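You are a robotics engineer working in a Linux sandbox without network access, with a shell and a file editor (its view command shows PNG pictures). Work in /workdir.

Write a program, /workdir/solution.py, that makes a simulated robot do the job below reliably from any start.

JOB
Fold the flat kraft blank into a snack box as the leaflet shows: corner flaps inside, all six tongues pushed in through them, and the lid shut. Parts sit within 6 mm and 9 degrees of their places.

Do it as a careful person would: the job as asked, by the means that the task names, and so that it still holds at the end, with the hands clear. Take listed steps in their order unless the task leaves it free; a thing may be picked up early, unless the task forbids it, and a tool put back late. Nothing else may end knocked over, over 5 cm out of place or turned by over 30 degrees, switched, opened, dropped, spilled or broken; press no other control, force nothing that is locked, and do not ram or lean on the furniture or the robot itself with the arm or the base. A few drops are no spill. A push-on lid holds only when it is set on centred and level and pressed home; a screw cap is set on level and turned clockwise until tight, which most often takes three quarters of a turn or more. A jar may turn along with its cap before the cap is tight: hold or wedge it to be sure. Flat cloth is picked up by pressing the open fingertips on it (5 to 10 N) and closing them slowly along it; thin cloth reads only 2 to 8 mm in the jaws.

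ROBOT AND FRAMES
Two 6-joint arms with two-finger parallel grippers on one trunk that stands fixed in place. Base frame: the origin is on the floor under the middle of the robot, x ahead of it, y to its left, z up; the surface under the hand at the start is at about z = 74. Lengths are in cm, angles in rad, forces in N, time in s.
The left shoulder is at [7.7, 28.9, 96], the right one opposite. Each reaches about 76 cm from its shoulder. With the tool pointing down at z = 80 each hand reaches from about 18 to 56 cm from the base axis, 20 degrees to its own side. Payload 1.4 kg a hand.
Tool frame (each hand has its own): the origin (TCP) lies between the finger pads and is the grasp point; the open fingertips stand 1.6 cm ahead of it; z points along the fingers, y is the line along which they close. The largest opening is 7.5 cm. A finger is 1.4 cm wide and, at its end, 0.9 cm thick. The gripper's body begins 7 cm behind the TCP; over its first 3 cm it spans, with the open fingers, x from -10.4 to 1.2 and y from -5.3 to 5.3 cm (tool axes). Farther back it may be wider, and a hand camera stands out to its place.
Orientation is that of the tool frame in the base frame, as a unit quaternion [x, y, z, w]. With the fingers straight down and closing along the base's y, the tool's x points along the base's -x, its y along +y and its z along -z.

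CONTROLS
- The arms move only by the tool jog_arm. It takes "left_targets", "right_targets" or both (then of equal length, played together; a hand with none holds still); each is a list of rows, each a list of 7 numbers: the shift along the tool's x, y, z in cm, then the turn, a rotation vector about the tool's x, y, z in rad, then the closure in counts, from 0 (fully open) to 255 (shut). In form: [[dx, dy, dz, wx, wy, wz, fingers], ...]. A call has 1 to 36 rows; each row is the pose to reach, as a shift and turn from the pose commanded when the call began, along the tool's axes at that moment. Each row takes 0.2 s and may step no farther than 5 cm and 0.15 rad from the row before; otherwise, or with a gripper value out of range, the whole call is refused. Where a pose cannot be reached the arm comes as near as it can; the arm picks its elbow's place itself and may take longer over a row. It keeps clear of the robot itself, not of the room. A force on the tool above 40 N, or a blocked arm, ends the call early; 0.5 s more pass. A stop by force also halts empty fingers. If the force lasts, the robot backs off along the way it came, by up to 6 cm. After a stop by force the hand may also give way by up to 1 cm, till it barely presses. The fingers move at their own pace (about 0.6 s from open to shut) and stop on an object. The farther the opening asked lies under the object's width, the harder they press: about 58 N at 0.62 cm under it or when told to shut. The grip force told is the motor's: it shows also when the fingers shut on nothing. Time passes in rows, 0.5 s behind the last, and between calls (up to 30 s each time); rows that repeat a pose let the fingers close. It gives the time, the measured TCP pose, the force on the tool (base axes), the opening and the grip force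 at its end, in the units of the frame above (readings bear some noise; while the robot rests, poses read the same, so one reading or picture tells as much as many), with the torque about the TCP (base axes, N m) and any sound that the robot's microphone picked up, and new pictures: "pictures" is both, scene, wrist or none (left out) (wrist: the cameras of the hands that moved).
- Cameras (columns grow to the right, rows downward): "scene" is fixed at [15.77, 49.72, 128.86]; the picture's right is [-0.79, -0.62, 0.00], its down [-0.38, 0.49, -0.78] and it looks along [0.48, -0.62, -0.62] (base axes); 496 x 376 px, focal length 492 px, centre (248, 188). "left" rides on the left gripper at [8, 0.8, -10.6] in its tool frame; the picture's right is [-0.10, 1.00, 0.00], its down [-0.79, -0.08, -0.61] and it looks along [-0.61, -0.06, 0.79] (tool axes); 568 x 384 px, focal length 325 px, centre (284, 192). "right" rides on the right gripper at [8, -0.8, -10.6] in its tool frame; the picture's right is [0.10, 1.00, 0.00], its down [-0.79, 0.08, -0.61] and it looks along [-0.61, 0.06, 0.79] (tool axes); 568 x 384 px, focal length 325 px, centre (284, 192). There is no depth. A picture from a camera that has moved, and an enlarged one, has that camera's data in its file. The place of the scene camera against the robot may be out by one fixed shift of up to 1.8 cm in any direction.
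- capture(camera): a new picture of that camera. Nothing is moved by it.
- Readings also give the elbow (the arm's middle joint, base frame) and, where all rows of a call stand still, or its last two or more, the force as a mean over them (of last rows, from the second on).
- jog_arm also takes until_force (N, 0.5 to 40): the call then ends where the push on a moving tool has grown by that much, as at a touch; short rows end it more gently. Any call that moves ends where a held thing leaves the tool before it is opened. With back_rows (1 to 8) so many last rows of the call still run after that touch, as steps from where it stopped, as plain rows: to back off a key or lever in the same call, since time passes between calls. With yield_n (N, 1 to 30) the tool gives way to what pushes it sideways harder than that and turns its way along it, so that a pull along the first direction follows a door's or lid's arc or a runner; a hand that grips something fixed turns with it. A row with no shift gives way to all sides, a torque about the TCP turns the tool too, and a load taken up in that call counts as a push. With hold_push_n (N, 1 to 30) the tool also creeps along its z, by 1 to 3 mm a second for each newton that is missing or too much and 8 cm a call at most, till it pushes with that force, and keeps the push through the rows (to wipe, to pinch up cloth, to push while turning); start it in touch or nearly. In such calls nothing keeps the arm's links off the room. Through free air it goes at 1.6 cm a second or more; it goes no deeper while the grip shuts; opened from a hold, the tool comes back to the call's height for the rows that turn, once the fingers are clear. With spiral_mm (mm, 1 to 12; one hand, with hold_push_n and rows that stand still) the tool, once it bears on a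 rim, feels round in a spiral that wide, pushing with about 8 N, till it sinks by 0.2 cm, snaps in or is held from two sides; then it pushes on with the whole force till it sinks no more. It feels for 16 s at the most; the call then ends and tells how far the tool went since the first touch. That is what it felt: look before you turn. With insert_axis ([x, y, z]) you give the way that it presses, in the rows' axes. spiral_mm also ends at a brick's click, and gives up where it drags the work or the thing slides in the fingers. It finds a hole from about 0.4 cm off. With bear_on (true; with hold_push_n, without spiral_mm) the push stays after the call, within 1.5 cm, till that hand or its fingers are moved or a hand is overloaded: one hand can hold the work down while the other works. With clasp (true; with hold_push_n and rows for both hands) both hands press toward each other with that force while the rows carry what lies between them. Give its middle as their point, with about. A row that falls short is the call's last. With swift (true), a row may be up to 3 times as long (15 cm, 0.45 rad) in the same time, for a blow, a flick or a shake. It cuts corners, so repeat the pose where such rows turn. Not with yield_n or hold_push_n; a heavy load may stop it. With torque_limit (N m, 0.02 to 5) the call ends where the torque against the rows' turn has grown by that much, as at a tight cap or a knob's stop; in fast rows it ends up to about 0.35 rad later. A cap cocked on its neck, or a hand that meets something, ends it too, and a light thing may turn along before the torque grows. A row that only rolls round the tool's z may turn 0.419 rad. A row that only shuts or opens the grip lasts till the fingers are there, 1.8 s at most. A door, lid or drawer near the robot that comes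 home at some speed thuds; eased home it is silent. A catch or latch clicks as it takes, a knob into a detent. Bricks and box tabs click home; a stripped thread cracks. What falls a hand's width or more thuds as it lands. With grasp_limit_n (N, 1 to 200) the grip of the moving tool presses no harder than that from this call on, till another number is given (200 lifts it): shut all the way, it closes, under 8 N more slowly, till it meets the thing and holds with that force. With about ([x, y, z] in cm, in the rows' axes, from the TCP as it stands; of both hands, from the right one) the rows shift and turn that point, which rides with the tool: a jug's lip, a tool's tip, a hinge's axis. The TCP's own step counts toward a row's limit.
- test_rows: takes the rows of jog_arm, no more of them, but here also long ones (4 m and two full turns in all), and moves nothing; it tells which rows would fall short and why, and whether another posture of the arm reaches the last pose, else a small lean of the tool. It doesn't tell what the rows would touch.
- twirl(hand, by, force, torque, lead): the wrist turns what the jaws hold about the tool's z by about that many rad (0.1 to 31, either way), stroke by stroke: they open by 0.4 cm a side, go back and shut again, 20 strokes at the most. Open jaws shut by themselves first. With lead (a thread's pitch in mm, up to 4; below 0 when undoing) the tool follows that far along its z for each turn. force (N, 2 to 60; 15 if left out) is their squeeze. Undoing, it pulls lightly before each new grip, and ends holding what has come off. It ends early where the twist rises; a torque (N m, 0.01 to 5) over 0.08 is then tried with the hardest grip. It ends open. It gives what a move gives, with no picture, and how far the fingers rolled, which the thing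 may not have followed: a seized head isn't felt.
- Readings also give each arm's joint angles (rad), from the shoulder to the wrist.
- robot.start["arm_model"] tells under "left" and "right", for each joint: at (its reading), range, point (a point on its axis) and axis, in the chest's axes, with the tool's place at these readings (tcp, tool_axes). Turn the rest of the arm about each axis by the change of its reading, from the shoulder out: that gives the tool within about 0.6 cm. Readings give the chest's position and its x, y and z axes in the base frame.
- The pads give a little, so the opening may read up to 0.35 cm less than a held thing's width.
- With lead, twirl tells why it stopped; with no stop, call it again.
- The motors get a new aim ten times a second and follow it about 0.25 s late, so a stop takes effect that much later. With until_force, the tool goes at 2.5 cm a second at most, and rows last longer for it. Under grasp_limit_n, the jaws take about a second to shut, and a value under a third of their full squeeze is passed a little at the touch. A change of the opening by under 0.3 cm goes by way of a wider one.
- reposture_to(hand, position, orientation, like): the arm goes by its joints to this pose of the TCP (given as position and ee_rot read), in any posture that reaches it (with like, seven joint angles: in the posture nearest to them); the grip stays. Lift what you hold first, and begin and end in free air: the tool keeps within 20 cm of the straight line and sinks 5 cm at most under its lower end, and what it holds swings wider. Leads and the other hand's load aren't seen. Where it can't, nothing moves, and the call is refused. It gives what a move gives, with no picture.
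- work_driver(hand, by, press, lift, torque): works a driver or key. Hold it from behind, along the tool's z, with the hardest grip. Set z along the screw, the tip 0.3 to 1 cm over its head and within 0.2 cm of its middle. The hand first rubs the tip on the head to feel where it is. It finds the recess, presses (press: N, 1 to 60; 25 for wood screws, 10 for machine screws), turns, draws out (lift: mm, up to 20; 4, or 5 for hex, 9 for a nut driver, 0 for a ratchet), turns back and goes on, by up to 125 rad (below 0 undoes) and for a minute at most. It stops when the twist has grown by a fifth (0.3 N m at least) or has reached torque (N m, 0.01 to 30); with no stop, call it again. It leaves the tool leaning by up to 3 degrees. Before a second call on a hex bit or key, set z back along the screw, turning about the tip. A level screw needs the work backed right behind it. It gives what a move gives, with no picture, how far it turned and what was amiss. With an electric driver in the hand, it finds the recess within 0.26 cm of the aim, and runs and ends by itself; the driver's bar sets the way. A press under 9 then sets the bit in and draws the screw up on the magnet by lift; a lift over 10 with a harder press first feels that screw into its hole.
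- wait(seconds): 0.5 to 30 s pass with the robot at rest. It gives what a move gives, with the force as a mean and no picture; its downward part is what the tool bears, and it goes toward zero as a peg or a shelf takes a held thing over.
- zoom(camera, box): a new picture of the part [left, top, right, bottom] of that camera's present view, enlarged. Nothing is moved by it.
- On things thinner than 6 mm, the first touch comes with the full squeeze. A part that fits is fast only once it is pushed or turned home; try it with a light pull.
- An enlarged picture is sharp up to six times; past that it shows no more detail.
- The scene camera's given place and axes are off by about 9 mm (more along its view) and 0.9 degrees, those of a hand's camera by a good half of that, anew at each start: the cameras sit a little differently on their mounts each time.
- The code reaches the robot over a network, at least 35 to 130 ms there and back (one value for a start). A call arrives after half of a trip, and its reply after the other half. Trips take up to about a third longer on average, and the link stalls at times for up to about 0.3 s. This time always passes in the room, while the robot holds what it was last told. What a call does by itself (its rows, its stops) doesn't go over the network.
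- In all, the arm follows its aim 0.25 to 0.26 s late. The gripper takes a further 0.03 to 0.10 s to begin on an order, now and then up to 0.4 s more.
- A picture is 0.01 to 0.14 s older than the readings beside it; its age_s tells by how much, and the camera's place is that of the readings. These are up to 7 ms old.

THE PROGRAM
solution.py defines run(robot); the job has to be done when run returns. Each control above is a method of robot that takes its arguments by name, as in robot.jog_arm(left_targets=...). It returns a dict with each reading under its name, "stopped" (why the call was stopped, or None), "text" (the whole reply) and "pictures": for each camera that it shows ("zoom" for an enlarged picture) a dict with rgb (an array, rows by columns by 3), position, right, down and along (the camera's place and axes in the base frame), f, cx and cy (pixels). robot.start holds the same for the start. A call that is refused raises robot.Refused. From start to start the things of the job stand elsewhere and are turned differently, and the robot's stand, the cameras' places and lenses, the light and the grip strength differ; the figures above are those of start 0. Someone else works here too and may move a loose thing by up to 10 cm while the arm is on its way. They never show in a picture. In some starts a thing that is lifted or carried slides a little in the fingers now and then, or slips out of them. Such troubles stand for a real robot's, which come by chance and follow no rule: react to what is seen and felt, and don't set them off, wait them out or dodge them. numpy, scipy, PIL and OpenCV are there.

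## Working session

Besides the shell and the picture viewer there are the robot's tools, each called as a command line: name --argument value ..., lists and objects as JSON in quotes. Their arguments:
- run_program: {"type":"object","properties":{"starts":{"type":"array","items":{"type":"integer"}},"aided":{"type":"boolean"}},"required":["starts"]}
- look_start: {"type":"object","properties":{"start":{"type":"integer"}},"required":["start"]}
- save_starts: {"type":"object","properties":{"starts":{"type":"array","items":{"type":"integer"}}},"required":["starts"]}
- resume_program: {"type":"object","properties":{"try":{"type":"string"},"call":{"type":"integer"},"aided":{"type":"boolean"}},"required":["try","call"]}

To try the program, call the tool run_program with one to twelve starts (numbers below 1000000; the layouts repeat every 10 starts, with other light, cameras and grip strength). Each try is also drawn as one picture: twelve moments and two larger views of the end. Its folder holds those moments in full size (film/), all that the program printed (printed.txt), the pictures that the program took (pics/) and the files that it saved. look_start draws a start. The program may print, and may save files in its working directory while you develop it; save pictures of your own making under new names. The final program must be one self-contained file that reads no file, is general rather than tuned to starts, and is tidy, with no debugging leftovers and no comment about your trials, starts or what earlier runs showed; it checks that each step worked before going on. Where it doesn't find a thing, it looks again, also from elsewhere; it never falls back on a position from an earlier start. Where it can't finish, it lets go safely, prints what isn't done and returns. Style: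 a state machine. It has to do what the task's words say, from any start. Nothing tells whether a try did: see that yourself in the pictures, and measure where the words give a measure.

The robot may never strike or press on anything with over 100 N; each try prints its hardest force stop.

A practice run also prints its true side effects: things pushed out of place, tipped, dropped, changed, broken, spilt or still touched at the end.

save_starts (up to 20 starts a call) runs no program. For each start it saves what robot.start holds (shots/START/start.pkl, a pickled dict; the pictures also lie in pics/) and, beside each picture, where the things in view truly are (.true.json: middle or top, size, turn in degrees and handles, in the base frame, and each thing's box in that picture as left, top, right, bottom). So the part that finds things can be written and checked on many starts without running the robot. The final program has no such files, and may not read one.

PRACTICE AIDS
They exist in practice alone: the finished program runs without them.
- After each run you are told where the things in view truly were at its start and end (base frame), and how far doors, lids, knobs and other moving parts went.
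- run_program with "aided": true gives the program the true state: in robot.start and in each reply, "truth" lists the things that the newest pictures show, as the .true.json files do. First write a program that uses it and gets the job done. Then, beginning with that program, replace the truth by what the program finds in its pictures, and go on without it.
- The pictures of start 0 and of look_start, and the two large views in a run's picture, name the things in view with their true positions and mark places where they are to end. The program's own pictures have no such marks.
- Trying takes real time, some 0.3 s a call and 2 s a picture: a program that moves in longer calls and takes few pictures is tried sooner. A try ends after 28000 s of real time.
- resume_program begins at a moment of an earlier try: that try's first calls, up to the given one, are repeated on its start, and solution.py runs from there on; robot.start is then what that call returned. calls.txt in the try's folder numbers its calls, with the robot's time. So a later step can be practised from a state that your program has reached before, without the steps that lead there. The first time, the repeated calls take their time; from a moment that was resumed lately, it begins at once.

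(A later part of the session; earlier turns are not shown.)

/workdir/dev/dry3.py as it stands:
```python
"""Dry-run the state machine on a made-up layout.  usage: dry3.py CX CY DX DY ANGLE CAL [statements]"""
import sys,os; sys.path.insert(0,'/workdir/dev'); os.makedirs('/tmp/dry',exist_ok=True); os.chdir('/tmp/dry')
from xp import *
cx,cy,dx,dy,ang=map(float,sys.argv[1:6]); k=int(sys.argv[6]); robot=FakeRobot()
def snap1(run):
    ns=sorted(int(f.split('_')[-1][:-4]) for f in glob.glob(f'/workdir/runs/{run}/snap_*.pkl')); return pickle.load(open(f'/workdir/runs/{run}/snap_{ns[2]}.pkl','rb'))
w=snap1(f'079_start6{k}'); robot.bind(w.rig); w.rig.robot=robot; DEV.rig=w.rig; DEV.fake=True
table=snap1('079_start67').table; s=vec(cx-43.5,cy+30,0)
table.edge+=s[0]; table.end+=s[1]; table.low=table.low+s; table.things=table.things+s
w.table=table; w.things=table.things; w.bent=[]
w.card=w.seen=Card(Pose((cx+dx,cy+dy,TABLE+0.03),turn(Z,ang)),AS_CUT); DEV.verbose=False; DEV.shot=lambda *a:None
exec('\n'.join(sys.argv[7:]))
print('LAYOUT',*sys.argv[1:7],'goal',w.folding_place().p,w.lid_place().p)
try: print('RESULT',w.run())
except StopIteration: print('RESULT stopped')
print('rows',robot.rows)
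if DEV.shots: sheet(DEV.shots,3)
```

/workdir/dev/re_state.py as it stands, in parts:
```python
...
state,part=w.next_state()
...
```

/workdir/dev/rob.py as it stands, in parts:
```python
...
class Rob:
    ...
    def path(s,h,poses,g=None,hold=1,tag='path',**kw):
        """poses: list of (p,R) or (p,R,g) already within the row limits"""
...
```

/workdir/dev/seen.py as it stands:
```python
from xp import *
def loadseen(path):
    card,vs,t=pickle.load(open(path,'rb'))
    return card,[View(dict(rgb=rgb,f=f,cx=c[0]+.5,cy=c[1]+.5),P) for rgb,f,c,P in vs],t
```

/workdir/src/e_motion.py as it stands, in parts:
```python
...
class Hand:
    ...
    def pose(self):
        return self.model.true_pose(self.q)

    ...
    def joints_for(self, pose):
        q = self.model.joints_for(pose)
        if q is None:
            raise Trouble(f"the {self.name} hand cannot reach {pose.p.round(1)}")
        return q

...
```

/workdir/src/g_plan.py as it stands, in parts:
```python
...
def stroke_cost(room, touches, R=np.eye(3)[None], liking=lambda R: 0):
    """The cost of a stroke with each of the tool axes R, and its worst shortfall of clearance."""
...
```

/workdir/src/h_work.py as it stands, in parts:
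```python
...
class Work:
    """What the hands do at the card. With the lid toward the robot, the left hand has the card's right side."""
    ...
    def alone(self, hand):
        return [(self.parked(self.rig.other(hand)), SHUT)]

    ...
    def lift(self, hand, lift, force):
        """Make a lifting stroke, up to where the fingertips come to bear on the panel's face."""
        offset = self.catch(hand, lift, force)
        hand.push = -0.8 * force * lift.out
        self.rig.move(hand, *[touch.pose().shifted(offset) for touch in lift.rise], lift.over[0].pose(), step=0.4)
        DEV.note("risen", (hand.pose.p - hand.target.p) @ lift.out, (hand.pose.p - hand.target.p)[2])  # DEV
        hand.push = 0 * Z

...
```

```bash
cd /workdir; (time python3 dev/dry3.py 43.5 -30 6 27 60 7 'DEV.ways=[]; import atexit; atexit.register(lambda: print([tuple(map(str,w)) for w in DEV.ways if w[2]<min(w[1],w[3],4)-1]))' > /tmp/e0.txt 2>&1) 2>/tmp/e0.time &
(time python3 dev/dry3.py 46 -26 4 27 -70 2 'DEV.ways=[]; import atexit; atexit.register(lambda: print([tuple(map(str,w)) for w in DEV.ways if w[2]<min(w[1],w[3],4)-1]))' > /tmp/e1.txt 2>&1) 2>/tmp/e1.time; wait; cat /tmp/e?.time; grep -vE "^   (edge|begun|risen|roll|poke)" /tmp/e0.txt | tail -50;  grep -vE "^   (edge|begun|risen|roll|poke)" /tmp/e1.txt | tail -50
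```

```text
real	0m41.903s
user	0m40.201s
sys	0m1.154s

real	0m33.443s
user	0m32.052s
sys	0m1.064s
numpy/_core/fromnumeric.py:3860: RuntimeWarning: Mean of empty slice.
  return _methods._mean(a, axis=axis, dtype=dtype,
numpy/_core/_methods.py:144: RuntimeWarning: invalid value encountered in divide
  ret = ret.dtype.type(ret / rcount)
LAYOUT 43.5 -30 6 27 60 7 goal [48.5   0.3  74.03] [62.9   0.3  74.03]
STATE 0 place  t=0 cpu=1
   drag right wallL 19 True -9.8
STATE 0 set_corner_flap frontflapL t=2 cpu=2
STATE 0 set_corner_flap frontflapR t=3 cpu=3
STATE 0 set_corner_flap backflapL t=5 cpu=5
STATE 0 set_corner_flap backflapR t=6 cpu=6
STATE 0 bend_tongues wallR t=7 cpu=7
STATE 0 check_tongue fronttongueR t=9 cpu=9
STATE 0 check_tongue backtongueR t=10 cpu=10
STATE 0 lean_wall wallR t=10 cpu=10
STATE 0 bend_tongues wallL t=11 cpu=11
STATE 0 check_tongue fronttongueL t=13 cpu=13
STATE 0 check_tongue backtongueL t=13 cpu=13
STATE 0 lean_wall wallL t=14 cpu=14
STATE 0 roll_up  t=14 cpu=14
STATE 0 shut_wall wallR t=27 cpu=26
STATE 0 slide_out  t=28 cpu=28
STATE 0 set_skirt skirtR t=29 cpu=29
STATE 0 set_skirt skirtL t=30 cpu=30
STATE 0 set_lid_flap lidflapR t=32 cpu=31
STATE 0 set_lid_flap lidflapL t=33 cpu=33
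STATE 0 push_lid_tongue lidtongueR t=34 cpu=34
STATE 0 check_tongue lidtongueR t=36 cpu=36
STATE 0 push_lid_tongue lidtongueL t=36 cpu=36
STATE 0 check_tongue lidtongueL t=37 cpu=37
STATE 0 stand_up  t=37 cpu=37
STATE 0 tuck_flap frontflapR t=38 cpu=38
STATE 0 tuck_flap frontflapL t=39 cpu=38
STATE 0 shut_lid  t=39 cpu=39
STATE 0 press_rim lip t=40 cpu=40
RESULT None
rows 3594
[]
numpy/_core/fromnumeric.py:3860: RuntimeWarning: Mean of empty slice.
  return _methods._mean(a, axis=axis, dtype=dtype,
numpy/_core/_methods.py:144: RuntimeWarning: invalid value encountered in divide
  ret = ret.dtype.type(ret / rcount)
LAYOUT 46 -26 4 27 -70 2 goal [48.5   4.3  74.03] [62.9   4.3  74.03]
STATE 0 place  t=0 cpu=1
   drag right front 11 True -6.1
STATE 0 place  t=2 cpu=2
   drag right wallL 19 True -9.9
STATE 0 set_corner_flap frontflapL t=3 cpu=3
STATE 0 set_corner_flap frontflapR t=5 cpu=5
STATE 0 set_corner_flap backflapL t=6 cpu=6
STATE 0 set_corner_flap backflapR t=7 cpu=7
STATE 0 bend_tongues wallR t=9 cpu=9
STATE 0 check_tongue fronttongueR t=11 cpu=11
STATE 0 check_tongue backtongueR t=11 cpu=11
STATE 0 lean_wall wallR t=11 cpu=11
STATE 0 bend_tongues wallL t=12 cpu=12
STATE 0 check_tongue fronttongueL t=14 cpu=14
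STATE 0 check_tongue backtongueL t=14 cpu=14
STATE 0 lean_wall wallL t=15 cpu=15
STATE 0 roll_up  t=15 cpu=15
STATE 0 shut_wall wallR t=18 cpu=18
STATE 0 slide_out  t=19 cpu=19
STATE 0 set_skirt skirtR t=21 cpu=21
STATE 0 set_skirt skirtL t=22 cpu=22
STATE 0 set_lid_flap lidflapR t=23 cpu=23
STATE 0 set_lid_flap lidflapL t=25 cpu=25
STATE 0 push_lid_tongue lidtongueR t=26 cpu=26
STATE 0 check_tongue lidtongueR t=28 cpu=27
STATE 0 push_lid_tongue lidtongueL t=28 cpu=28
STATE 0 check_tongue lidtongueL t=29 cpu=29
STATE 0 stand_up  t=29 cpu=29
STATE 0 tuck_flap frontflapR t=30 cpu=30
STATE 0 tuck_flap frontflapL t=30 cpu=30
STATE 0 shut_lid  t=31 cpu=31
STATE 0 press_rim lip t=32 cpu=32
RESULT None
rows 3768
[]
```

```bash
cd /workdir; python3 -W error dev/dry3.py 43.5 -30 6 27 60 7 'raise SystemExit' 2>&1 | tail -8; cat > /tmp/prof.py <<'E'
import h_work, time, traceback
old=h_work.find_way
def timed(room,start,end,gap,card,berth,attempts):
    t=time.time(); r=old(room,start,end,gap,card,berth,attempts); t=time.time()-t
    if t>1 or r is None: print('   WAY',berth,round(t,1),r and len(r),[f.name for f in traceback.extract_stack()[-5:-1]])
    return r
h_work.find_way=timed
E
python3 dev/dry3.py 43.5 -30 6 27 60 7 'exec(open("/tmp/prof.py").read())' 2>&1 | grep -E "WAY|roll_up|RESULT"
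```

```text
  File "/workdir/dev/dry3.py", line 6, in snap1
    ns=sorted(int(f.split('_')[-1][:-4]) for f in glob.glob(f'/workdir/runs/{run}/snap_*.pkl')); return pickle.load(open(f'/workdir/runs/{run}/snap_{ns[2]}.pkl','rb'))
ResourceWarning: unclosed file <_io.BufferedReader name='/workdir/runs/079_start67/snap_75.pkl'>
Exception ignored in: <_io.FileIO name='/workdir/runs/079_start67/snap_75.pkl' mode='rb' closefd=True>
Traceback (most recent call last):
  File "/workdir/dev/dry3.py", line 6, in snap1
    ns=sorted(int(f.split('_')[-1][:-4]) for f in glob.glob(f'/workdir/runs/{run}/snap_*.pkl')); return pickle.load(open(f'/workdir/runs/{run}/snap_{ns[2]}.pkl','rb'))
ResourceWarning: unclosed file <_io.BufferedReader name='/workdir/runs/079_start67/snap_75.pkl'>
STATE 0 roll_up  t=14 cpu=14
   WAY 4 10.0 3 ['run', 'roll_up', 'park', 'go']
RESULT None
```

```bash
cd /workdir; python3 dev/dry3.py 43.5 -30 6 27 60 7 'import warnings; warnings.filterwarnings("error",category=RuntimeWarning)' 2>&1 | tail -22
```

```text
    view = self.rig.view(hand)
  File "/workdir/src/e_motion.py", line 188, in view
    return View(self.picture(hand.name, box), hand.model.camera(hand.q), None if box is None else 0)
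  File "/workdir/src/d_vision.py", line 25, in __init__
    robot = (smooth.max(2) < DARK) & (warmth < 1.2 * (np.median(warmth[-60:-10, 240:330]) if grey is None else grey))
                                                      ~~~~~~~~~^^^^^^^^^^^^^^^^^^^^^^^^^^
    return _ureduce(a, func=_median, keepdims=keepdims, axis=axis, out=out,
                    overwrite_input=overwrite_input)
    r = func(a, **kwargs)
    rout = mean(part[indexer], axis=axis, out=out)
    return _methods._mean(a, axis=axis, dtype=dtype,
           ~~~~~~~~~~~~~~^^^^^^^^^^^^^^^^^^^^^^^^^^^
                          out=out, **kwargs)
                          ^^^^^^^^^^^^^^^^^^
    warnings.warn("Mean of empty slice.", RuntimeWarning, stacklevel=2)
    ~~~~~~~~~~~~~^^^^^^^^^^^^^^^^^^^^^^^^^^^^^^^^^^^^^^^^^^^^^^^^^^^^^^
RuntimeWarning: Mean of empty slice.
```

```bash
cd /workdir; cat src/d_vision.py; cat src/f_calib.py
```

```text
from c_card import *  # DEV

# ---------------------------------------------------------------- seeing

STILL = (0, 0, 0, 0, 0, 0)
DARK = 80  # The robot is darker than this, and greyer than shaded card.


def stated_pose(picture):
    u, _, v = np.linalg.svd(np.c_[picture["right"], picture["down"], picture["along"]])
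    return Pose(picture["position"], u @ v)


class View:
    """A picture and the pose of its camera."""

    def __init__(self, picture, pose, grey=None):
        """`grey` is the robot's ratio of red to blue. A hand's camera reads it off its own gripper."""
        self.rgb, self.pose, self.prior = picture["rgb"], pose, pose
        self.f, self.centre = picture["f"], vec(picture["cx"], picture["cy"]) - 0.5
        self.size = vec(*self.rgb.shape[1::-1])
        self.tone = np.log(self.rgb.astype("f4") + 12)
        smooth = cv2.blur(self.rgb, (3, 3)).astype("f4")
        warmth = (smooth[..., 0] + 6) / (smooth[..., 2] + 6)
        robot = (smooth.max(2) < DARK) & (warmth < 1.2 * (np.median(warmth[-60:-10, 240:330]) if grey is None else grey))
        self.dark = cv2.dilate(cv2.erode(robot.astype("u1"), np.ones((3, 3))), np.ones((9, 9))) > 0
        self.fields = {}

    def project(self, points):
        """Pixels, and the points in the camera's axes."""
        seen = (points - self.pose.p) @ self.pose.R
        return self.centre + self.f * seen[..., :2] / np.maximum(seen[..., 2:], 1), seen

    def inside(self, pixels, seen, border=3):
        return np.all((pixels > border) & (pixels < self.size - 1 - border), -1) & (seen[..., 2] > 2)

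    def lines(self, card):
        """Of the card's edge points that face this camera: number, place, pixel, direction, place in the camera."""
        points, ways = card.edge_points()
        index = np.flatnonzero(~card.hides(self.pose.p, points))
        pixels, seen = self.project(points[index])
        along = self.project(points[index] + 0.05 * ways[index])[0] - pixels
        return index, points[index], pixels, along / (np.linalg.norm(along, axis=1)[:, None] + 1e-9), seen

    def read(self, image, pixels):
        return cv2.remap(image, pixels[..., 0].astype("f4"), pixels[..., 1].astype("f4"),
                         cv2.INTER_LINEAR, borderMode=cv2.BORDER_REPLICATE)

    def edge_field(self, blur):
        """The direction of the edges at each pixel, as the cosine and sine of twice its angle."""
        if blur not in self.fields:
            smooth = cv2.GaussianBlur(self.tone, (0, 0), 1.2)
            gx, gy = cv2.Sobel(smooth, cv2.CV_32F, 1, 0) / 8, cv2.Sobel(smooth, cv2.CV_32F, 0, 1) / 8
            xx, yy, xy = (gx * gx).sum(2), (gy * gy).sum(2), (gx * gy).sum(2)
            field = np.stack([yy - xx, -2 * xy], -1) / (xx + yy + 2e-4)[..., None]
            field[self.dark] = 0
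            self.fields[blur] = cv2.GaussianBlur(field, (0, 0), blur) - cv2.GaussianBlur(field, (0, 0), 5 * blur)
        return self.fields[blur]

    def agreement(self, points, ways, blur, toll):
        """How well lines through the points lie on edges of the picture. Each point in open view costs a toll."""
        pixels, seen = self.project(points)
        du, dv = np.moveaxis(self.project(points + 0.05 * ways)[0] - pixels, -1, 0)
        u, v = np.moveaxis(np.clip(pixels + 0.5, 0, self.size - 1).astype(int), -1, 0)
        field = self.edge_field(blur)[v, u]
        value = (field[..., 0] * (du * du - dv * dv) + field[..., 1] * 2 * du * dv) / (du * du + dv * dv + 1e-9)
        return ((value - toll) * (self.inside(pixels, seen) & ~self.dark[v, u])).sum(-1)

    def align(self, card, reach=60):
        """Turn and shift the camera so that the card's lines lie roughly on those of the picture."""
        half = reach // 2
        field = cv2.resize(self.edge_field(1.5), None, fx=0.5, fy=0.5, interpolation=cv2.INTER_AREA)
        shape, field = field.shape, np.pad(field, ((half, half), (half, half), (0, 0)))
        _, _, pixels, along, seen = self.lines(card)
        angle, best = np.arctan2(along[:, 1], along[:, 0]), (-np.inf,)
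        for roll in np.radians(np.arange(-7.5, 7.6, 1.5)):
            for scale in (0.94, 0.97, 1, 1.03, 1.06):
                moved = (pixels - self.centre) @ rot(Z * roll)[:2, :2].T * scale + self.centre
                ok = self.inside(moved, seen)
                cells, twice = (moved[ok] / 2).astype(int), 2 * (angle[ok] + roll)
                stencil = np.zeros(shape, "f4")
                np.add.at(stencil, (cells[:, 1], cells[:, 0]), np.c_[np.cos(twice), np.sin(twice)])
                _, score, _, (u, v) = cv2.minMaxLoc(cv2.matchTemplate(field, stencil, cv2.TM_CCORR))
                best = max(best, (score, roll, scale, 2 * (u - half), 2 * (v - half)))
        _, roll, scale, du, dv = best
        self.pose = self.pose @ Pose(R=rot(vec(dv / self.f, -du / self.f, -roll)))
        self.pose = self.prior = self.pose.backed(np.median(seen[:, 2]) * (1 / scale - 1))

    def match(self, card, reach):
        """Look across each line of the card for the picture's edge, within reach pixels."""
        lines = self.lines(card)
        index, points, pixels, along, seen = (item[self.inside(lines[2], lines[4])] for item in lines)
        if not len(index):
            return None
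        across, steps = np.c_[-along[:, 1], along[:, 0]], np.arange(-reach - 4, reach + 4.01, 0.5)
        rays = pixels[:, None] + steps[:, None] * across[:, None]
        profile = sum(self.read(self.tone, rays + k * along[:, None]) for k in (-1.5, 0, 1.5)) / 3
        dark = self.read(self.dark.astype("f4"), rays) > 0.5
        step = 2 * np.linalg.norm(gaussian_filter1d(profile, 1.6, axis=1, order=1), axis=2)
        groove = 12 * gaussian_filter1d(profile.mean(2), 2.4, axis=1, order=2)
        strength = np.where(card.free_edges()[index, None], step, groove)
        before, at, after, steps = strength[:, :-2], strength[:, 1:-1], strength[:, 2:], steps[1:-1]
        peak = (at > before) & (at >= after) & (at > 0.008) & ~dark[:, 1:-1] & (np.abs(steps) <= reach)
        trust = np.where(peak, at / (np.abs(at) + 0.03), 0)
        pick = np.arange(len(index)), (trust * np.exp(-0.85 * (steps / reach) ** 2)).argmax(1)
        bend = np.minimum(before[pick] - 2 * at[pick] + after[pick], -1e-9)
        offset = steps[pick[1]] + 0.5 * np.clip(0.5 * (before[pick] - after[pick]) / bend, -0.5, 0.5)
        slope = np.c_[across, -(across * seen[:, :2]).sum(1) / seen[:, 2]] * self.f / seen[:, 2:]
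        return dict(index=index, points=points, slope=slope @ self.pose.R.T, offset=offset, trust=trust[pick],
                    open=~dark[:, dark.shape[1] // 2], scale=self.f / seen[:, 2])


class Fit:
    """Fits the card's pose and creases, and the cameras' poses, to the edges in some views.

    Each is held to its first value within a spread: cm and degrees for poses, degrees for creases."""

    def __init__(self, card, views, pose_spread, crease_spread, view_spread, reaches=(10, 7, 5, 3, 3, 2)):
        self.prior = self.card = card.nested()
        self.views = [copy(view) for view in views]
        in_radians = vec(1, 1, 1, *np.radians([1, 1, 1]))
        spread = np.r_[vec(*pose_spread) * in_radians, np.radians([crease_spread.get(n, 0) for n in NAMES]),
                       np.tile(vec(*view_spread) * in_radians, len(views))]
        self.weight = 1 / np.maximum(spread, 1e-5) ** 2
        for reach in reaches:
            self.step(reach)
        self.matches = [view.match(self.card, 2) for view in self.views]

    def drift(self):
        def apart(now, then):
            return np.r_[now.p - then.p, rotvec(now.R @ then.R.T)]
        return np.concatenate([apart(self.card.pose, self.prior.pose),
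                               np.radians([self.card.angles[n] - self.prior.angles[n] for n in NAMES])]
                              + [apart(view.pose, view.prior) for view in self.views])

    def step(self, reach):
        card, first = self.card, 6 + len(NAMES)
        pivots, axes = (np.array([card.creases[name][k] for name in NAMES]) for k in (0, 1))
        blocks = [np.zeros((0, len(self.weight) + 3))]
        for k, view in enumerate(self.views):
            found = view.match(card, reach)
            if found is None:
                continue
            slope, points = found["slope"], found["points"]
            rows = np.zeros((len(slope), len(self.weight)))
            rows[:, :6] = np.c_[slope, np.cross(points - card.pose.p, slope)]
            rows[:, 6:first] = ((np.cross(points, slope) @ axes.T - slope @ np.cross(axes, pivots).T)
                                * MOVED_BY[EDGE_PART[found["index"]]])
            rows[:, first + 6 * k:first + 6 * k + 6] = -np.c_[slope, np.cross(points - view.pose.p, slope)]
            noise = np.hypot(max(0.35 * reach, 0.6), 0.025 * found["scale"])
            blocks.append(np.c_[rows, found["offset"], found["trust"], noise])
        table = np.vstack(blocks)
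        rows, (offset, trust, noise) = table[:, :-3], table[:, -3:].T
        drift, change = self.drift(), np.zeros(len(self.weight))
        for _ in range(5):
            weight = 0.25 * trust / (noise ** 2 + 2 * (offset - rows @ change) ** 2)
            self.information = rows.T @ (rows * weight[:, None]) + np.diag(self.weight)
            change = np.linalg.solve(self.information, rows.T @ (weight * offset) - self.weight * drift)
        self.card = Card(Pose(card.pose.p + change[:3], rot(change[3:6]) @ card.pose.R),
                         {n: card.angles[n] + np.degrees(d) for n, d in zip(NAMES, change[6:first])}).nested()
        for view, d in zip(self.views, change[first:].reshape(-1, 6)):
            view.pose = Pose(view.pose.p + d[:3], rot(d[3:]) @ view.pose.R)

    def support(self, names=NAMES):
        """How many of the edge points of these parts lie on an edge, and how many are in open view."""
        hits = shown = 0
        for found in filter(None, self.matches):
            mine = np.isin(EDGE_PART[found["index"]], [NAMES.index(name) for name in names]) & found["open"]
            hits += np.sum(mine & (found["trust"] > 0) & (np.abs(found["offset"]) < 0.8 + 0.03 * found["scale"]))
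            shown += np.sum(mine)
        return int(hits), int(shown)

    def merit(self):
        hits, shown = self.support()
        return hits - 0.6 * shown

    def share(self, names=NAMES):
        hits, shown = self.support(names)
        return hits / shown if shown else 0.0


def scan_crease(card, name, views):
    """The card with one crease at the angle that the pictures bear out best. The lid may droop over the table's edge."""
    mine = MOVED_BY[EDGE_PART, NAMES.index(name)] > 0

    def score(folded):
        points, ways = (item[mine] for item in folded.edge_points())
        shown = [~folded.hides(view.pose.p, points) for view in views]
        return sum(view.agreement(points[k], ways[k], 1.5, 0.15) for view, k in zip(views, shown))

    return max((card.folded(**{name: angle}) for angle in range(-16 * (name == "lid"), 135, 2)), key=score)


def search_table(card, views, reach, swing, count=4):
    """The likeliest places of the card within a reach in cm and a swing in degrees of where it was."""
    points, ways = card.edge_points()
    middle, steps = points.mean(0), np.arange(-reach, reach + 0.1, 0.7)
    shifts = np.stack(np.meshgrid(steps, steps, [0]), -1).reshape(-1, 3)
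    shown = [np.flatnonzero(~card.hides(view.pose.p, points))[::4] for view in views]
    turns = [hinge(middle, Z, angle) for angle in np.arange(-swing, swing + 1, 3)]
    scores = np.array([sum(view.agreement(way @ points[k] + shifts[:, None], ways[k] @ way.R.T, 4, 0.03)
                           for view, k in zip(views, shown)) for way in turns])
    peaks = np.argwhere(scores == maximum_filter(scores.reshape(len(turns), len(steps), -1), 5).reshape(scores.shape))
    peaks = peaks[np.argsort(-scores[tuple(peaks.T)])[:count]]
    return [card.moved(turns[i].shifted(shifts[j]) @ card.pose) for i, j in peaks]


def find_card(card, view, swing):
    """The card, anywhere round where it is expected, in a view whose camera is only roughly known."""
    guesses = search_table(card, [view], 18, swing)
    return max((Fit(guess, [view], (2, 2, 0, 0, 0, 6), {}, (0.7, 0.7, 1, 1, 1, 1)) for guess in guesses), key=Fit.merit)


def mend(fit, refine, doubtful, others=()):
    """Try other angles for the doubtful creases, and for those of the others that the pictures do not bear out.

    The floor and the lid have no free edges, and so they are judged by the parts that they carry."""
    for k, name in enumerate(NAMES[1:], 1):
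        parts = np.compress(MOVED_BY[:, k], NAMES) if name in ("floor", "lid") else [name]
        hits, shown = fit.support(parts)
        if name in doubtful or (name in others and shown >= 10 and hits < 0.8 * shown):
            other = scan_crease(fit.card, name, fit.views)
            if abs(other.angles[name] - fit.card.angles[name]) > 2:
                other = refine(other)
                gain, borne_out = other.merit() - fit.merit(), other.support(parts)[0] > hits
                if (gain > 0 and name in doubtful) or (gain > 8 and borne_out):
                    fit = other
    return fit


def recognise(card, views, doubtful, others):
    """Fit the card to some views, starting from how it is expected to be."""
    spread = (0.5, 0.5, 0.1, 2, 2, 3) if card.upright() else (0.5, 0.5, 0.03, 0.3, 0.3, 3)

    def refine(guess):
        return Fit(guess, views, spread, dict.fromkeys(PANELS[1:], 4), np.repeat((0.03, 0.1), 3))

    best = refine(card)
    if best.share() > 0.6:
        best = mend(best, refine, doubtful, others)
    if best.share() < 0.85:
        guesses = [best] + [refine(guess) for guess in search_table(card, views, 12, 36)]
        best = mend(max(guesses, key=Fit.merit), refine, doubtful, others)
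    return best


def gauge_tongue(card, tongue, view, free, most):
    """A tongue's angle in an enlarged view of it, or 0 where nothing stands out of its opening."""
    view.align(card)
    fit = Fit(card, [view], STILL, dict.fromkeys(free, 3), (0.3, 0.3, 0.3, 1, 1, 1), (20, 14, 10, 7, 5))
    card, view = fit.card, fit.views[0]
    outline = np.pad(TONGUES[tongue], ((0, 0), (0, 1)))
    rim = view.project(card.frames[PARTS[tongue][0]] @ outline)[0]
    view.dark = view.dark | (cv2.polylines(np.zeros(view.dark.shape, "u1"), [rim.astype("i4")], True, 1, 16) > 0)
    view.fields = {}
    ways = np.repeat(np.diff(outline, axis=0), 5, 0)
    points = np.repeat(outline[:-1], 5, 0) + ways * np.resize(np.arange(0.1, 1, 0.2), len(ways))[:, None]
    angles, scores = np.arange(10, most), []
    for angle in angles:
        folded = card.folded(**{tongue: angle})
        frame = folded.frames[tongue]
        shown = ~folded.hides(view.pose.p, frame @ points, 0)
        scores.append(view.agreement((frame @ points)[shown], ways[shown] @ frame.R.T, 3, 0.05))
    DEV.note("gauge", tongue, angles[np.argmax(scores)], max(scores))  # DEV
    return angles[np.argmax(scores)] if max(scores) > 4 else 0
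from e_motion import *  # DEV

# ---------------------------------------------------------------- calibration and the table


class Calibration:
    """Gathers what the hand cameras saw of the still blank, and fits the arm models and the blank's place to it."""

    def __init__(self, hands, card):
        self.hands, self.card, self.sights = hands, card, []

    def count(self, hand):
        return sum(self.hands[k] is hand for k, _, _, _ in self.sights)

    def views(self):
        for _, _, seen, view in self.sights:
            view.pose = self.card.pose @ seen
        return [view for _, _, _, view in self.sights]

    def add_sight(self, hand, view):
        """Keep a view if it shows the blank and agrees with the others."""
        for reach in (100,) if self.count(hand) < 3 else (0, 60):
            trial = copy(view)
            if reach:
                trial.align(self.card, reach)
            fit = Fit(self.card, [trial], STILL, {}, (1, 1, 1, 3, 3, 3), (14, 10, 7, 5, 3, 3, 2, 2))
            hits, shown = fit.support()
            DEV.note("calib", hand.name, reach, hits, shown, fit.views[0].pose.p - view.pose.p)  # DEV
            if hits >= max(200, 0.75 * shown):
                view.fields = {}
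                self.sights.append((self.hands.index(hand), hand.q, self.card.pose.inv() @ fit.views[0].pose, view))
                if self.solve() > 1.3:
                    DEV.note("outlier")  # DEV
                    self.sights.pop()
                    self.solve()
                return

    def solve(self):
        """Gives the misfit that is left, which is about 1 for good sights."""
        size = len(CAL_MEAN)
        for _ in range(3):
            rows = [np.c_[np.diag(1 / np.tile(CAL_SPREAD, 2)), np.zeros((2 * size, 3))],
                    np.c_[np.zeros((3, 2 * size)), np.eye(3) / 100]]
            misses = [(CAL_MEAN - hand.model.cal) / CAL_SPREAD for hand in self.hands] + [np.zeros(3)]
            for k, q, seen, _ in self.sights:
                model, seen = self.hands[k].model, self.card.pose @ seen
                camera, slopes = model.camera(q), np.zeros((6, 2 * size + 3))
                slopes[:, k * size:(k + 1) * size] = model.camera_slopes(q)
                slopes[:, -3:] = -np.c_[np.eye(6)[:, :2], np.r_[np.cross(Z, seen.p - self.card.pose.p), Z]]
                weigh = np.block([[np.eye(3) / 0.07, -skew(18 * seen.R[:, 2]) / 0.07],
                                  [np.zeros((3, 3)), np.eye(3) / 0.0025]])
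                rows.append(weigh @ slopes)
                misses.append(weigh @ np.r_[seen.p - camera.p, rotvec(seen.R @ camera.R.T)])
            change = np.linalg.lstsq(np.vstack(rows), np.concatenate(misses), rcond=None)[0]
            for k, hand in enumerate(self.hands):
                hand.model.cal += change[k * size:(k + 1) * size]
            pose = self.card.pose
            self.card = self.card.moved(Pose(pose.p + (*change[-3:-1], 0), rot(Z * change[-1]) @ pose.R))
        return np.sqrt(np.sum(np.square(misses[3:])) / (6 * len(self.sights) + 1))


def leaning_board(foot, slope=0.0):
    """Points on a board that leans away from the robot. Its foot runs through (foot, 0) at a slope against y."""
    return np.array([(foot + slope * y + 0.4 * z, y, TABLE + z) for y in range(-30, 46, 2) for z in range(0, 27, 2)])


class Table:
    """The table round the blank, mapped by its colour: its near edge, its left end and what stands on it.

    What is of a deeper colour than the wood is a low thing; what is paler beyond the blank is the leaflet."""

    def __init__(self, card, views):
        xs, ys = np.arange(22, 82, 0.5), np.arange(-44, 44, 0.5)
        cells = np.stack(np.broadcast_arrays(xs[:, None], ys, TABLE), -1)
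        hues, shown = [], []
        for view in views:
            pixels, seen = view.project(cells)
            hues.append(-np.diff(view.read(cv2.blur(view.tone, (3, 3)), pixels)))
            shown.append(view.inside(pixels, seen) & (view.read(view.dark.astype("f4"), pixels) < 0.5)
                         & ~card.hides(view.pose.p, cells.reshape(-1, 3) - 0.2 * Z, 0.6).reshape(cells.shape[:2]))
        hues, shown = np.array(hues), np.array(shown)
        near = np.linalg.norm(cells - card.at("back", (0, 6)), axis=-1) < 22
        hues -= np.median(hues[shown & near & np.all(hues > (0.1, 0.14), -1)], 0)

        def mostly(kind):
            cells = ((kind & shown).sum(0) > 0.6 * shown.sum(0)).astype("u1")
            return cv2.morphologyEx(cells, cv2.MORPH_OPEN, np.ones((3, 3))) > 0

        wood, deep, pale = (mostly(kind) for kind in (np.all(np.abs(hues) < (0.09, 0.15), -1),
                                                      hues[..., 1] > 0.2, hues[..., 1] < -0.15))
        ahead = wood[:, np.abs(ys) < 24]
        self.edge = np.percentile(xs[ahead.argmax(0)[ahead.any(0)]], 20)
        patches = cv2.connectedComponents((wood | (near & ~shown.any(0))).astype("u1"))[1]
        top = patches == np.bincount(patches[near & wood]).argmax()
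        rows = top[(xs > self.edge + 1) & (xs < self.edge + 28)]
        self.end = np.percentile(ys[::-1][rows[:, ::-1].argmax(1)], 85)
        beyond = (pale & (xs[:, None] > self.edge + 22))[:, np.abs(ys - self.end + 22) < 14]
        feet = np.c_[ys[np.abs(ys - self.end + 22) < 14], xs[beyond.argmax(0)]][beyond.any(0)]
        slope, self.foot = siegelslopes(feet[:, 1], feet[:, 0]) if len(feet) > 9 else (0, xs[-1])
        self.low = cells[::2, ::2][(deep & (xs[:, None] > self.edge) & (ys < self.end - 30))[::2, ::2]]
        aside = [(x, y, TABLE + 4) for x in self.edge + np.arange(14, 40, 2) for y in self.end + np.arange(5, 22, 2)]
        self.things = np.vstack([self.low + 3.6 * Z, self.low[::3] + 1.5 * Z, leaning_board(self.foot, slope), aside])
        DEV.table(self, wood, deep, pale, slope)  # DEV
```

```bash
cd /workdir; cat dev/go.py; cat solution.py; cat dev/build.py; cat src/a_geom.py | head -50
```

```text
"""Freeze src and write a dev solution.py.  usage: go.py [python statements run before the job]"""
import sys,shutil,os,time
d='/workdir/frozen/%d'%time.time(); shutil.copytree('/workdir/src',d,ignore=shutil.ignore_patterns('__pycache__'))
open('/workdir/solution.py','w').write(f'''import sys,traceback
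sys.path.insert(0,{d!r}); import i_job
sys.path.insert(0,'/workdir/dev')
from xp import *
DEV.verbose=False; DEV.looks=False
{chr(10).join(sys.argv[1:])}
def run(robot):
    out=sys.stdout
    try: i_job.run(robot)
    except StopIteration: print('STOPPED',DEV.rig.robot.n)
    except Exception: traceback.print_exc(file=sys.stdout)
    sys.stdout=out
''')
import sys,traceback
sys.path.insert(0,'/workdir/frozen/1797907802'); import i_job
sys.path.insert(0,'/workdir/dev')
from xp import *
DEV.verbose=False; DEV.looks=False
import prelude; prelude.midway([('tuck_flap','frontflapL',(4,-6,8)),('push_lid_tongue','lidtongueL',(-2,-5,-8)),('push_lid_tongue','lidtongueR',(1,3,5)),('stand_up',None,(1,-3,6)),('slide_out',None,(2,-3,-6)),('roll_up',None,(2,2.5,-5)),('set_corner_flap','backflapL',(2,2,0)),('shut_lid',None,(2,-2,-6)),('lean_wall','wallR',(3,0,5)),('set_lid_flap','lidflapL',(0,3,5))])
def run(robot):
    out=sys.stdout
    try: i_job.run(robot)
    except StopIteration: print('STOPPED',DEV.rig.robot.n)
    except Exception: traceback.print_exc(file=sys.stdout)
    sys.stdout=out
"""Concatenate src into the single-file solution.  usage: build.py [out]"""
import glob,re,sys
HEAD='''"""Fold a flat kraft blank into a snack box with two arms.

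The job is a state machine (class Job). A model of the card, with an angle for each crease, is fitted to the hands'
pictures after every step, and that state tells which step comes next or has to be made again:

  find, calibrate      find the blank, learn where the hands truly are, map the table
  place                slide the blank to where both hands reach it
  set_corner_flap      stand the four corner flaps up
  bend_tongues         raise each side wall and bend its two tongues in
  check_tongue         measure a tongue that has been bent
  lean_wall, roll_up   lean the side walls out, and roll floor and front wall up between them
  shut_wall, slide_out shut the side walls, their tongues through the corner flaps, and squeeze them home
  set_skirt, set_lid_flap, push_lid_tongue
                       fold the lid's rim, its flaps inside, and push its two tongues in through them
  stand_up, tuck_flap  tip the box onto its floor and lay the front flaps against the side walls
  shut_lid, press_rim  shut the lid and press its rim home

Lengths are in cm, forces in N; angles of creases are in degrees.
"""
'''
parts=[]
for f in sorted(glob.glob('/workdir/src/[a-i]_*.py')):
    lines=[]
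    for l in open(f).read().split('\n'):
        if l.endswith('# DEV'): continue
        if l.endswith('  # DEDENT'): l=l[4:-len('  # DEDENT')]
        lines.append(l)
    parts.append('\n'.join(lines).strip('\n'))
text=HEAD+'\n\n\n'.join(parts)+'\n'
assert 'DEV' not in text
out=sys.argv[1] if len(sys.argv)>1 else '/workdir/solution.py'
open(out,'w').write(text); compile(text,out,'exec')
print(out,text.count('\n'),'lines; longest',max(map(len,text.split('\n'))))
from devhook import DEV  # DEV
from collections import Counter
from contextlib import suppress
from copy import copy
from itertools import product

import cv2
import numpy as np
from scipy.ndimage import gaussian_filter1d, maximum_filter
from scipy.sparse.csgraph import dijkstra
from scipy.spatial.transform import Rotation
from scipy.stats import siegelslopes

# ---------------------------------------------------------------- geometry

X, Y, Z = np.eye(3)
TABLE = 74.0
RANDOM = np.random.default_rng(0)


def vec(*parts):
    return np.array(parts, float)


def unit(v):
    v = np.asarray(v, float)
    return v / np.linalg.norm(v)


def skew(v):
    return np.array([[0, -v[2], v[1]], [v[2], 0, -v[0]], [-v[1], v[0], 0.0]])


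def rot(v):
    """The rotation matrix of a rotation vector."""
    angle = np.linalg.norm(v)
    if angle < 1e-12:
        return np.eye(3)
    k = skew(np.asarray(v) / angle)
    return np.eye(3) + np.sin(angle) * k + (1 - np.cos(angle)) * k @ k


def rotvec(matrix):
    return Rotation.from_matrix(matrix).as_rotvec()


def turn(axis, degrees):
    return rot(unit(axis) * np.radians(degrees))
```

```bash
cd /workdir; grep -E "STATE .* roll_up" runs/088_*/log.txt runs/085_*/log.txt | head -30; sed -n '/STATE 482/,/STATE 6/p' runs/088_start136/log.txt | cut -c1-220 | head -60
```

```text
runs/088_start130/log.txt:STATE 408 roll_up  t=735 cpu=44
runs/088_start131/log.txt:STATE 450 roll_up  t=726 cpu=46
runs/088_start132/log.txt:STATE 498 roll_up  t=784 cpu=49
runs/088_start133/log.txt:STATE 543 roll_up  t=860 cpu=55
runs/088_start134/log.txt:STATE 406 roll_up  t=694 cpu=44
runs/088_start135/log.txt:STATE 416 roll_up  t=742 cpu=44
runs/088_start136/log.txt:STATE 482 roll_up  t=818 cpu=49
runs/088_start136/log.txt:STATE 522 roll_up  t=895 cpu=65
runs/088_start136/log.txt:STATE 593 roll_up  t=999 cpu=93
runs/088_start136/log.txt:STATE 640 roll_up  t=1118 cpu=138
runs/088_start136/log.txt:STATE 795 roll_up  t=1369 cpu=177
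runs/088_start137/log.txt:STATE 430 roll_up  t=757 cpu=46
runs/088_start138/log.txt:STATE 546 roll_up  t=870 cpu=57
runs/088_start138/log.txt:STATE 574 roll_up  t=900 cpu=59
runs/088_start139/log.txt:STATE 602 roll_up  t=959 cpu=75
runs/088_start139/log.txt:STATE 650 roll_up  t=1017 cpu=80
runs/085_start110/log.txt:STATE 466 roll_up  t=635 cpu=48
runs/085_start111/log.txt:STATE 455 roll_up  t=613 cpu=46
runs/085_start112/log.txt:STATE 469 roll_up  t=627 cpu=48
runs/085_start113/log.txt:STATE 419 roll_up  t=553 cpu=43
runs/085_start114/log.txt:STATE 520 roll_up  t=732 cpu=54
runs/085_start115/log.txt:STATE 397 roll_up  t=519 cpu=40
runs/085_start116/log.txt:STATE 423 roll_up  t=545 cpu=42
runs/085_start117/log.txt:STATE 468 roll_up  t=625 cpu=50
runs/085_start118/log.txt:STATE 510 roll_up  t=706 cpu=50
runs/085_start119/log.txt:STATE 413 roll_up  t=588 cpu=57
runs/085_start119/log.txt:STATE 480 roll_up  t=689 cpu=66
STATE 482 roll_up  t=818 cpu=49
   confirm right 384 393 0.98
   edge 3 0.41 0.1
   begun 0.06 0.46
   risen -0.14 0.34
   roll 0.72 [-0.34 -0.51  0.3 ]
   roll 15.6 [-0.28 -0.62  0.17]
   roll 30.48 [-0.5  -0.56  0.06]
   roll 45.36 [-1.12 -0.53  0.02]
   roll 60.24 [-2.28 -0.37 -0.37]
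   roll 75.12 [-2.57 -0.26 -0.98]
   roll 90.0 [-0.08 -0.4  -0.23]
   rolled [-0.26 -0.25 -0.2 ] [-0.23 -0.14 -0.37]
  NOTE 508 None ['right hand out of reach, approached as far as the arm can: row 5 (row 5: the arm would meet the other arm; short by 1.3 cm and 0.035 rad)']
TROUBLE 508 a move ended early: time_s: 915.8 left_position: [39.39, 0.09, 87.82] left_ee_rot: [0.704, 0.678, -0.128, 0.164] left_force: [-2.7, 1.6, 1.4] left_moment: [-0.1, 0.01, 0.0] left_opening: 0.02 left_gri < roll_
roll up: a move ended early: time_s: 915.8
left_position: [39.39, 0.09, 87.82]
left_ee_rot: [0.704, 0.678, -0.128, 0.164]
left_force: [-2.7, 1.6, 1.4]
left_moment: [-0.1, 0.01, 0.0]
left_opening: 0.02
left_gripper_force: 30.5
left_joint angles: [0.696, 0.55, 0.0, 1.529, 0.752, 1.283, -0.866]
left_elbow: [18.11, 19.87, 118.73]
right_position: [31.2, -3.3, 89.85]
right_ee_rot: [0.754, -0.609, 0.016, -0.245]
right_force: [-2.9, -2.1, -0.4]
right_moment: [0.08, -0.08, -0.08]
right_opening: 0.0
right_gripper_force: 0.1
right_joint angles: [0.927, 0.096, 0.0, 2.126, 0.426, 1.618, -0.869]
right_elbow: [8.63, -26.35, 122.34]
right hand out of reach, approached as far as the arm can: row 5 (row 5: the arm would meet the other arm; short by 1.3 cm and 0.035 rad)
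right joints allow a turn about the tool's z of: [0.0, -1.047]
chest position: [-0.01, -0.01, 96.02]
chest axes: [[1.0, 0.0, 0.0], [0.0, 1.0, 0.0], [0.0, 0.0, 1.0]]
STATE 514 look_again  t=888 cpu=63
  SEEN 522 t=895 (1621, 1687) [49.6  0.5] 91.2 floor=21 front=54 lid=-8 wallL=66 wallR=66
STATE 522 roll_up  t=895 cpu=65
   confirm right 398 405 0.98
   LAG left [ 0.42 -0.24  0.81] 1062 [ 0.45  1.19  0.4   1.1   1.15 -1.09]
   REST left [-0.98  0.36 -1.14]
  NOTE 534 stopped in row 3 (left hand): the force on the tool passed its limit at 40 N (the readings are from after the stop); the commanded pose is now the measured one ['stops so far: 1, the hardest at 40 N', 'stopped
TROUBLE 534 a move ended early: stopped in row 3 (left hand): the force on the tool passed its limit at 40 N (the readings are from after the stop); the commanded pose is now the measured one < roll_up lift catch move pl
roll up: a move ended early: stopped in row 3 (left hand): the force on the tool passed its limit at 40 N (the readings are from after the stop); the commanded pose is now the measured one
  NOTE 535 None ['stops so far: 1, the hardest at 40 N']
  NOTE 536 None ['stops so far: 1, the hardest at 40 N']
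  NOTE 537 None ['stops so far: 1, the hardest at 40 N']
  NOTE 538 None ['stops so far: 1, the hardest at 40 N']
  NOTE 539 None ['stops so far: 1, the hardest at 40 N']
  NOTE 540 None ['stops so far: 1, the hardest at 40 N']
  NOTE 541 None ['stops so far: 1, the hardest at 40 N']
STATE 541 look_again  t=912 cpu=66
  NOTE 542 None ['stops so far: 1, the hardest at 40 N']
   LAG left [ 0.8  -0.36  0.46] 0 [ 0.25 -0.06  2.13  0.75  1.53 -0.14]
  NOTE 543 None ['stops so far: 1, the hardest at 40 N']
  NOTE 544 None ['stops so far: 1, the hardest at 40 N']
   REST left [ 0.53 -0.32  0.22]
  NOTE 545 None ['stops so far: 1, the hardest at 40 N']
  NOTE 546 None ['stops so far: 1, the hardest at 40 N']
```

```bash
cd /workdir; cat > /tmp/pickcmp.py <<'E'
import h_work
def pick(self,hand,strokes,beside=None):
    room=self.room(hand,beside)
    a=[h_work.stroke_cost(room,s)[0][0]+c for l,s,c in strokes]; b=[h_work.stroke_cost(room,s+[l.above])[0][0]+c for l,s,c in strokes]
    qa=hand.model.joints_for(strokes[np.argmin(a)][0].above.pose()); qb=hand.model.joints_for(strokes[np.argmin(b)][0].above.pose())
    print(sys.argv[1:3],'old',np.argmin(a),round(min(a),2),None if qa is None else qa[2].round(2),'new',np.argmin(b),round(min(b),2),None if qb is None else qb[2].round(2), round(a[np.argmin(b)],2)); raise SystemExit
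h_work.Work.pick=pick
state(part)
E
grep -E "STATE .* roll_up" runs/088_*/log.txt runs/085_*/log.txt | sed -E 's#runs/([^/]*)/log.txt:STATE ([0-9]*).*#\1 \2#' | xargs -P2 -L1 sh -c 'python3 dev/re_state.py $0 $1 "exec(open(\"/tmp/pickcmp.py\").read())" 2>&1 | tail -1'
```

```text
['088_start130', '408'] old 14 0.93 0.71 new 14 0.93 0.71 0.93
['088_start131', '450'] old 15 1.32 0.75 new 15 1.32 0.75 1.32
['088_start132', '498'] old 15 1.33 0.66 new 15 1.36 0.66 1.33
['088_start133', '543'] old 12 0.46 0.59 new 0 0.57 0.72 0.57
['088_start134', '406'] old 15 1.37 0.62 new 15 1.4 0.62 1.37
['088_start135', '416'] old 15 1.32 0.78 new 15 1.32 0.78 1.32
['088_start136', '482'] old 15 1.15 0.76 new 15 1.15 0.76 1.15
['088_start136', '522'] old 8 0.4 0.4 new 9 0.53 0.67 0.5
['088_start136', '593'] old 8 0.36 0.48 new 9 0.5 0.73 0.5
['088_start136', '640'] old 8 0.31 0.61 new 8 0.39 0.61 0.31
['088_start136', '795'] old 1 0.8 0.66 new 14 0.83 0.69 0.81
['088_start137', '430'] old 14 0.89 0.65 new 14 0.93 0.65 0.89
['088_start138', '546'] old 14 0.9 0.81 new 14 0.9 0.81 0.9
['088_start138', '574'] old 13 0.71 0.55 new 14 0.87 0.84 0.87
['088_start139', '602'] old 14 0.95 0.7 new 14 0.96 0.7 0.95
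['088_start139', '650'] old 14 0.93 0.7 new 14 0.93 0.7 0.93
['085_start111', '455'] old 7 1.77 0.62 new 7 1.8 0.62 1.77
['085_start110', '466'] old 14 0.95 0.65 new 14 0.98 0.65 0.95
['085_start112', '469'] old 15 1.05 0.69 new 15 1.07 0.69 1.05
['085_start114', '520'] old 15 1.17 0.65 new 15 1.2 0.65 1.17
['085_start113', '419'] old 12 0.47 0.57 new 0 0.56 0.71 0.56
['085_start116', '423'] old 15 1.15 0.69 new 15 1.16 0.69 1.15
['085_start115', '397'] old 15 1.32 0.8 new 15 1.32 0.8 1.32
['085_start117', '468'] old 14 0.88 0.59 new 14 0.98 0.59 0.88
['085_start118', '510'] old 14 0.93 0.79 new 14 0.93 0.79 0.93
['085_start119', '413'] old 14 0.87 0.72 new 14 0.87 0.72 0.87
['085_start119', '480'] old 14 0.87 0.8 new 14 0.87 0.8 0.87
```

```bash
cd /workdir; python3 - <<'E'
import sys; sys.path.insert(0,'dev'); from ed import sub
sub('i','''        lift = self.pick(roller, [(lift, lift.stations, cost) for lift, cost in lifts], self.alone(roller))''','''        lift = self.pick(roller, [(lift, lift.stations + [lift.above], cost) for lift, cost in lifts], self.alone(roller))''')
E
python3 dev/build.py /tmp/v2.py; python3 dev/go.py ""; cat solution.py
```

```text
/tmp/v2.py 2197 lines; longest 124
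import sys,traceback
sys.path.insert(0,'/workdir/frozen/1797910935'); import i_job
sys.path.insert(0,'/workdir/dev')
from xp import *
DEV.verbose=False; DEV.looks=False

def run(robot):
    out=sys.stdout
    try: i_job.run(robot)
    except StopIteration: print('STOPPED',DEV.rig.robot.n)
    except Exception: traceback.print_exc(file=sys.stdout)
    sys.stdout=out
```

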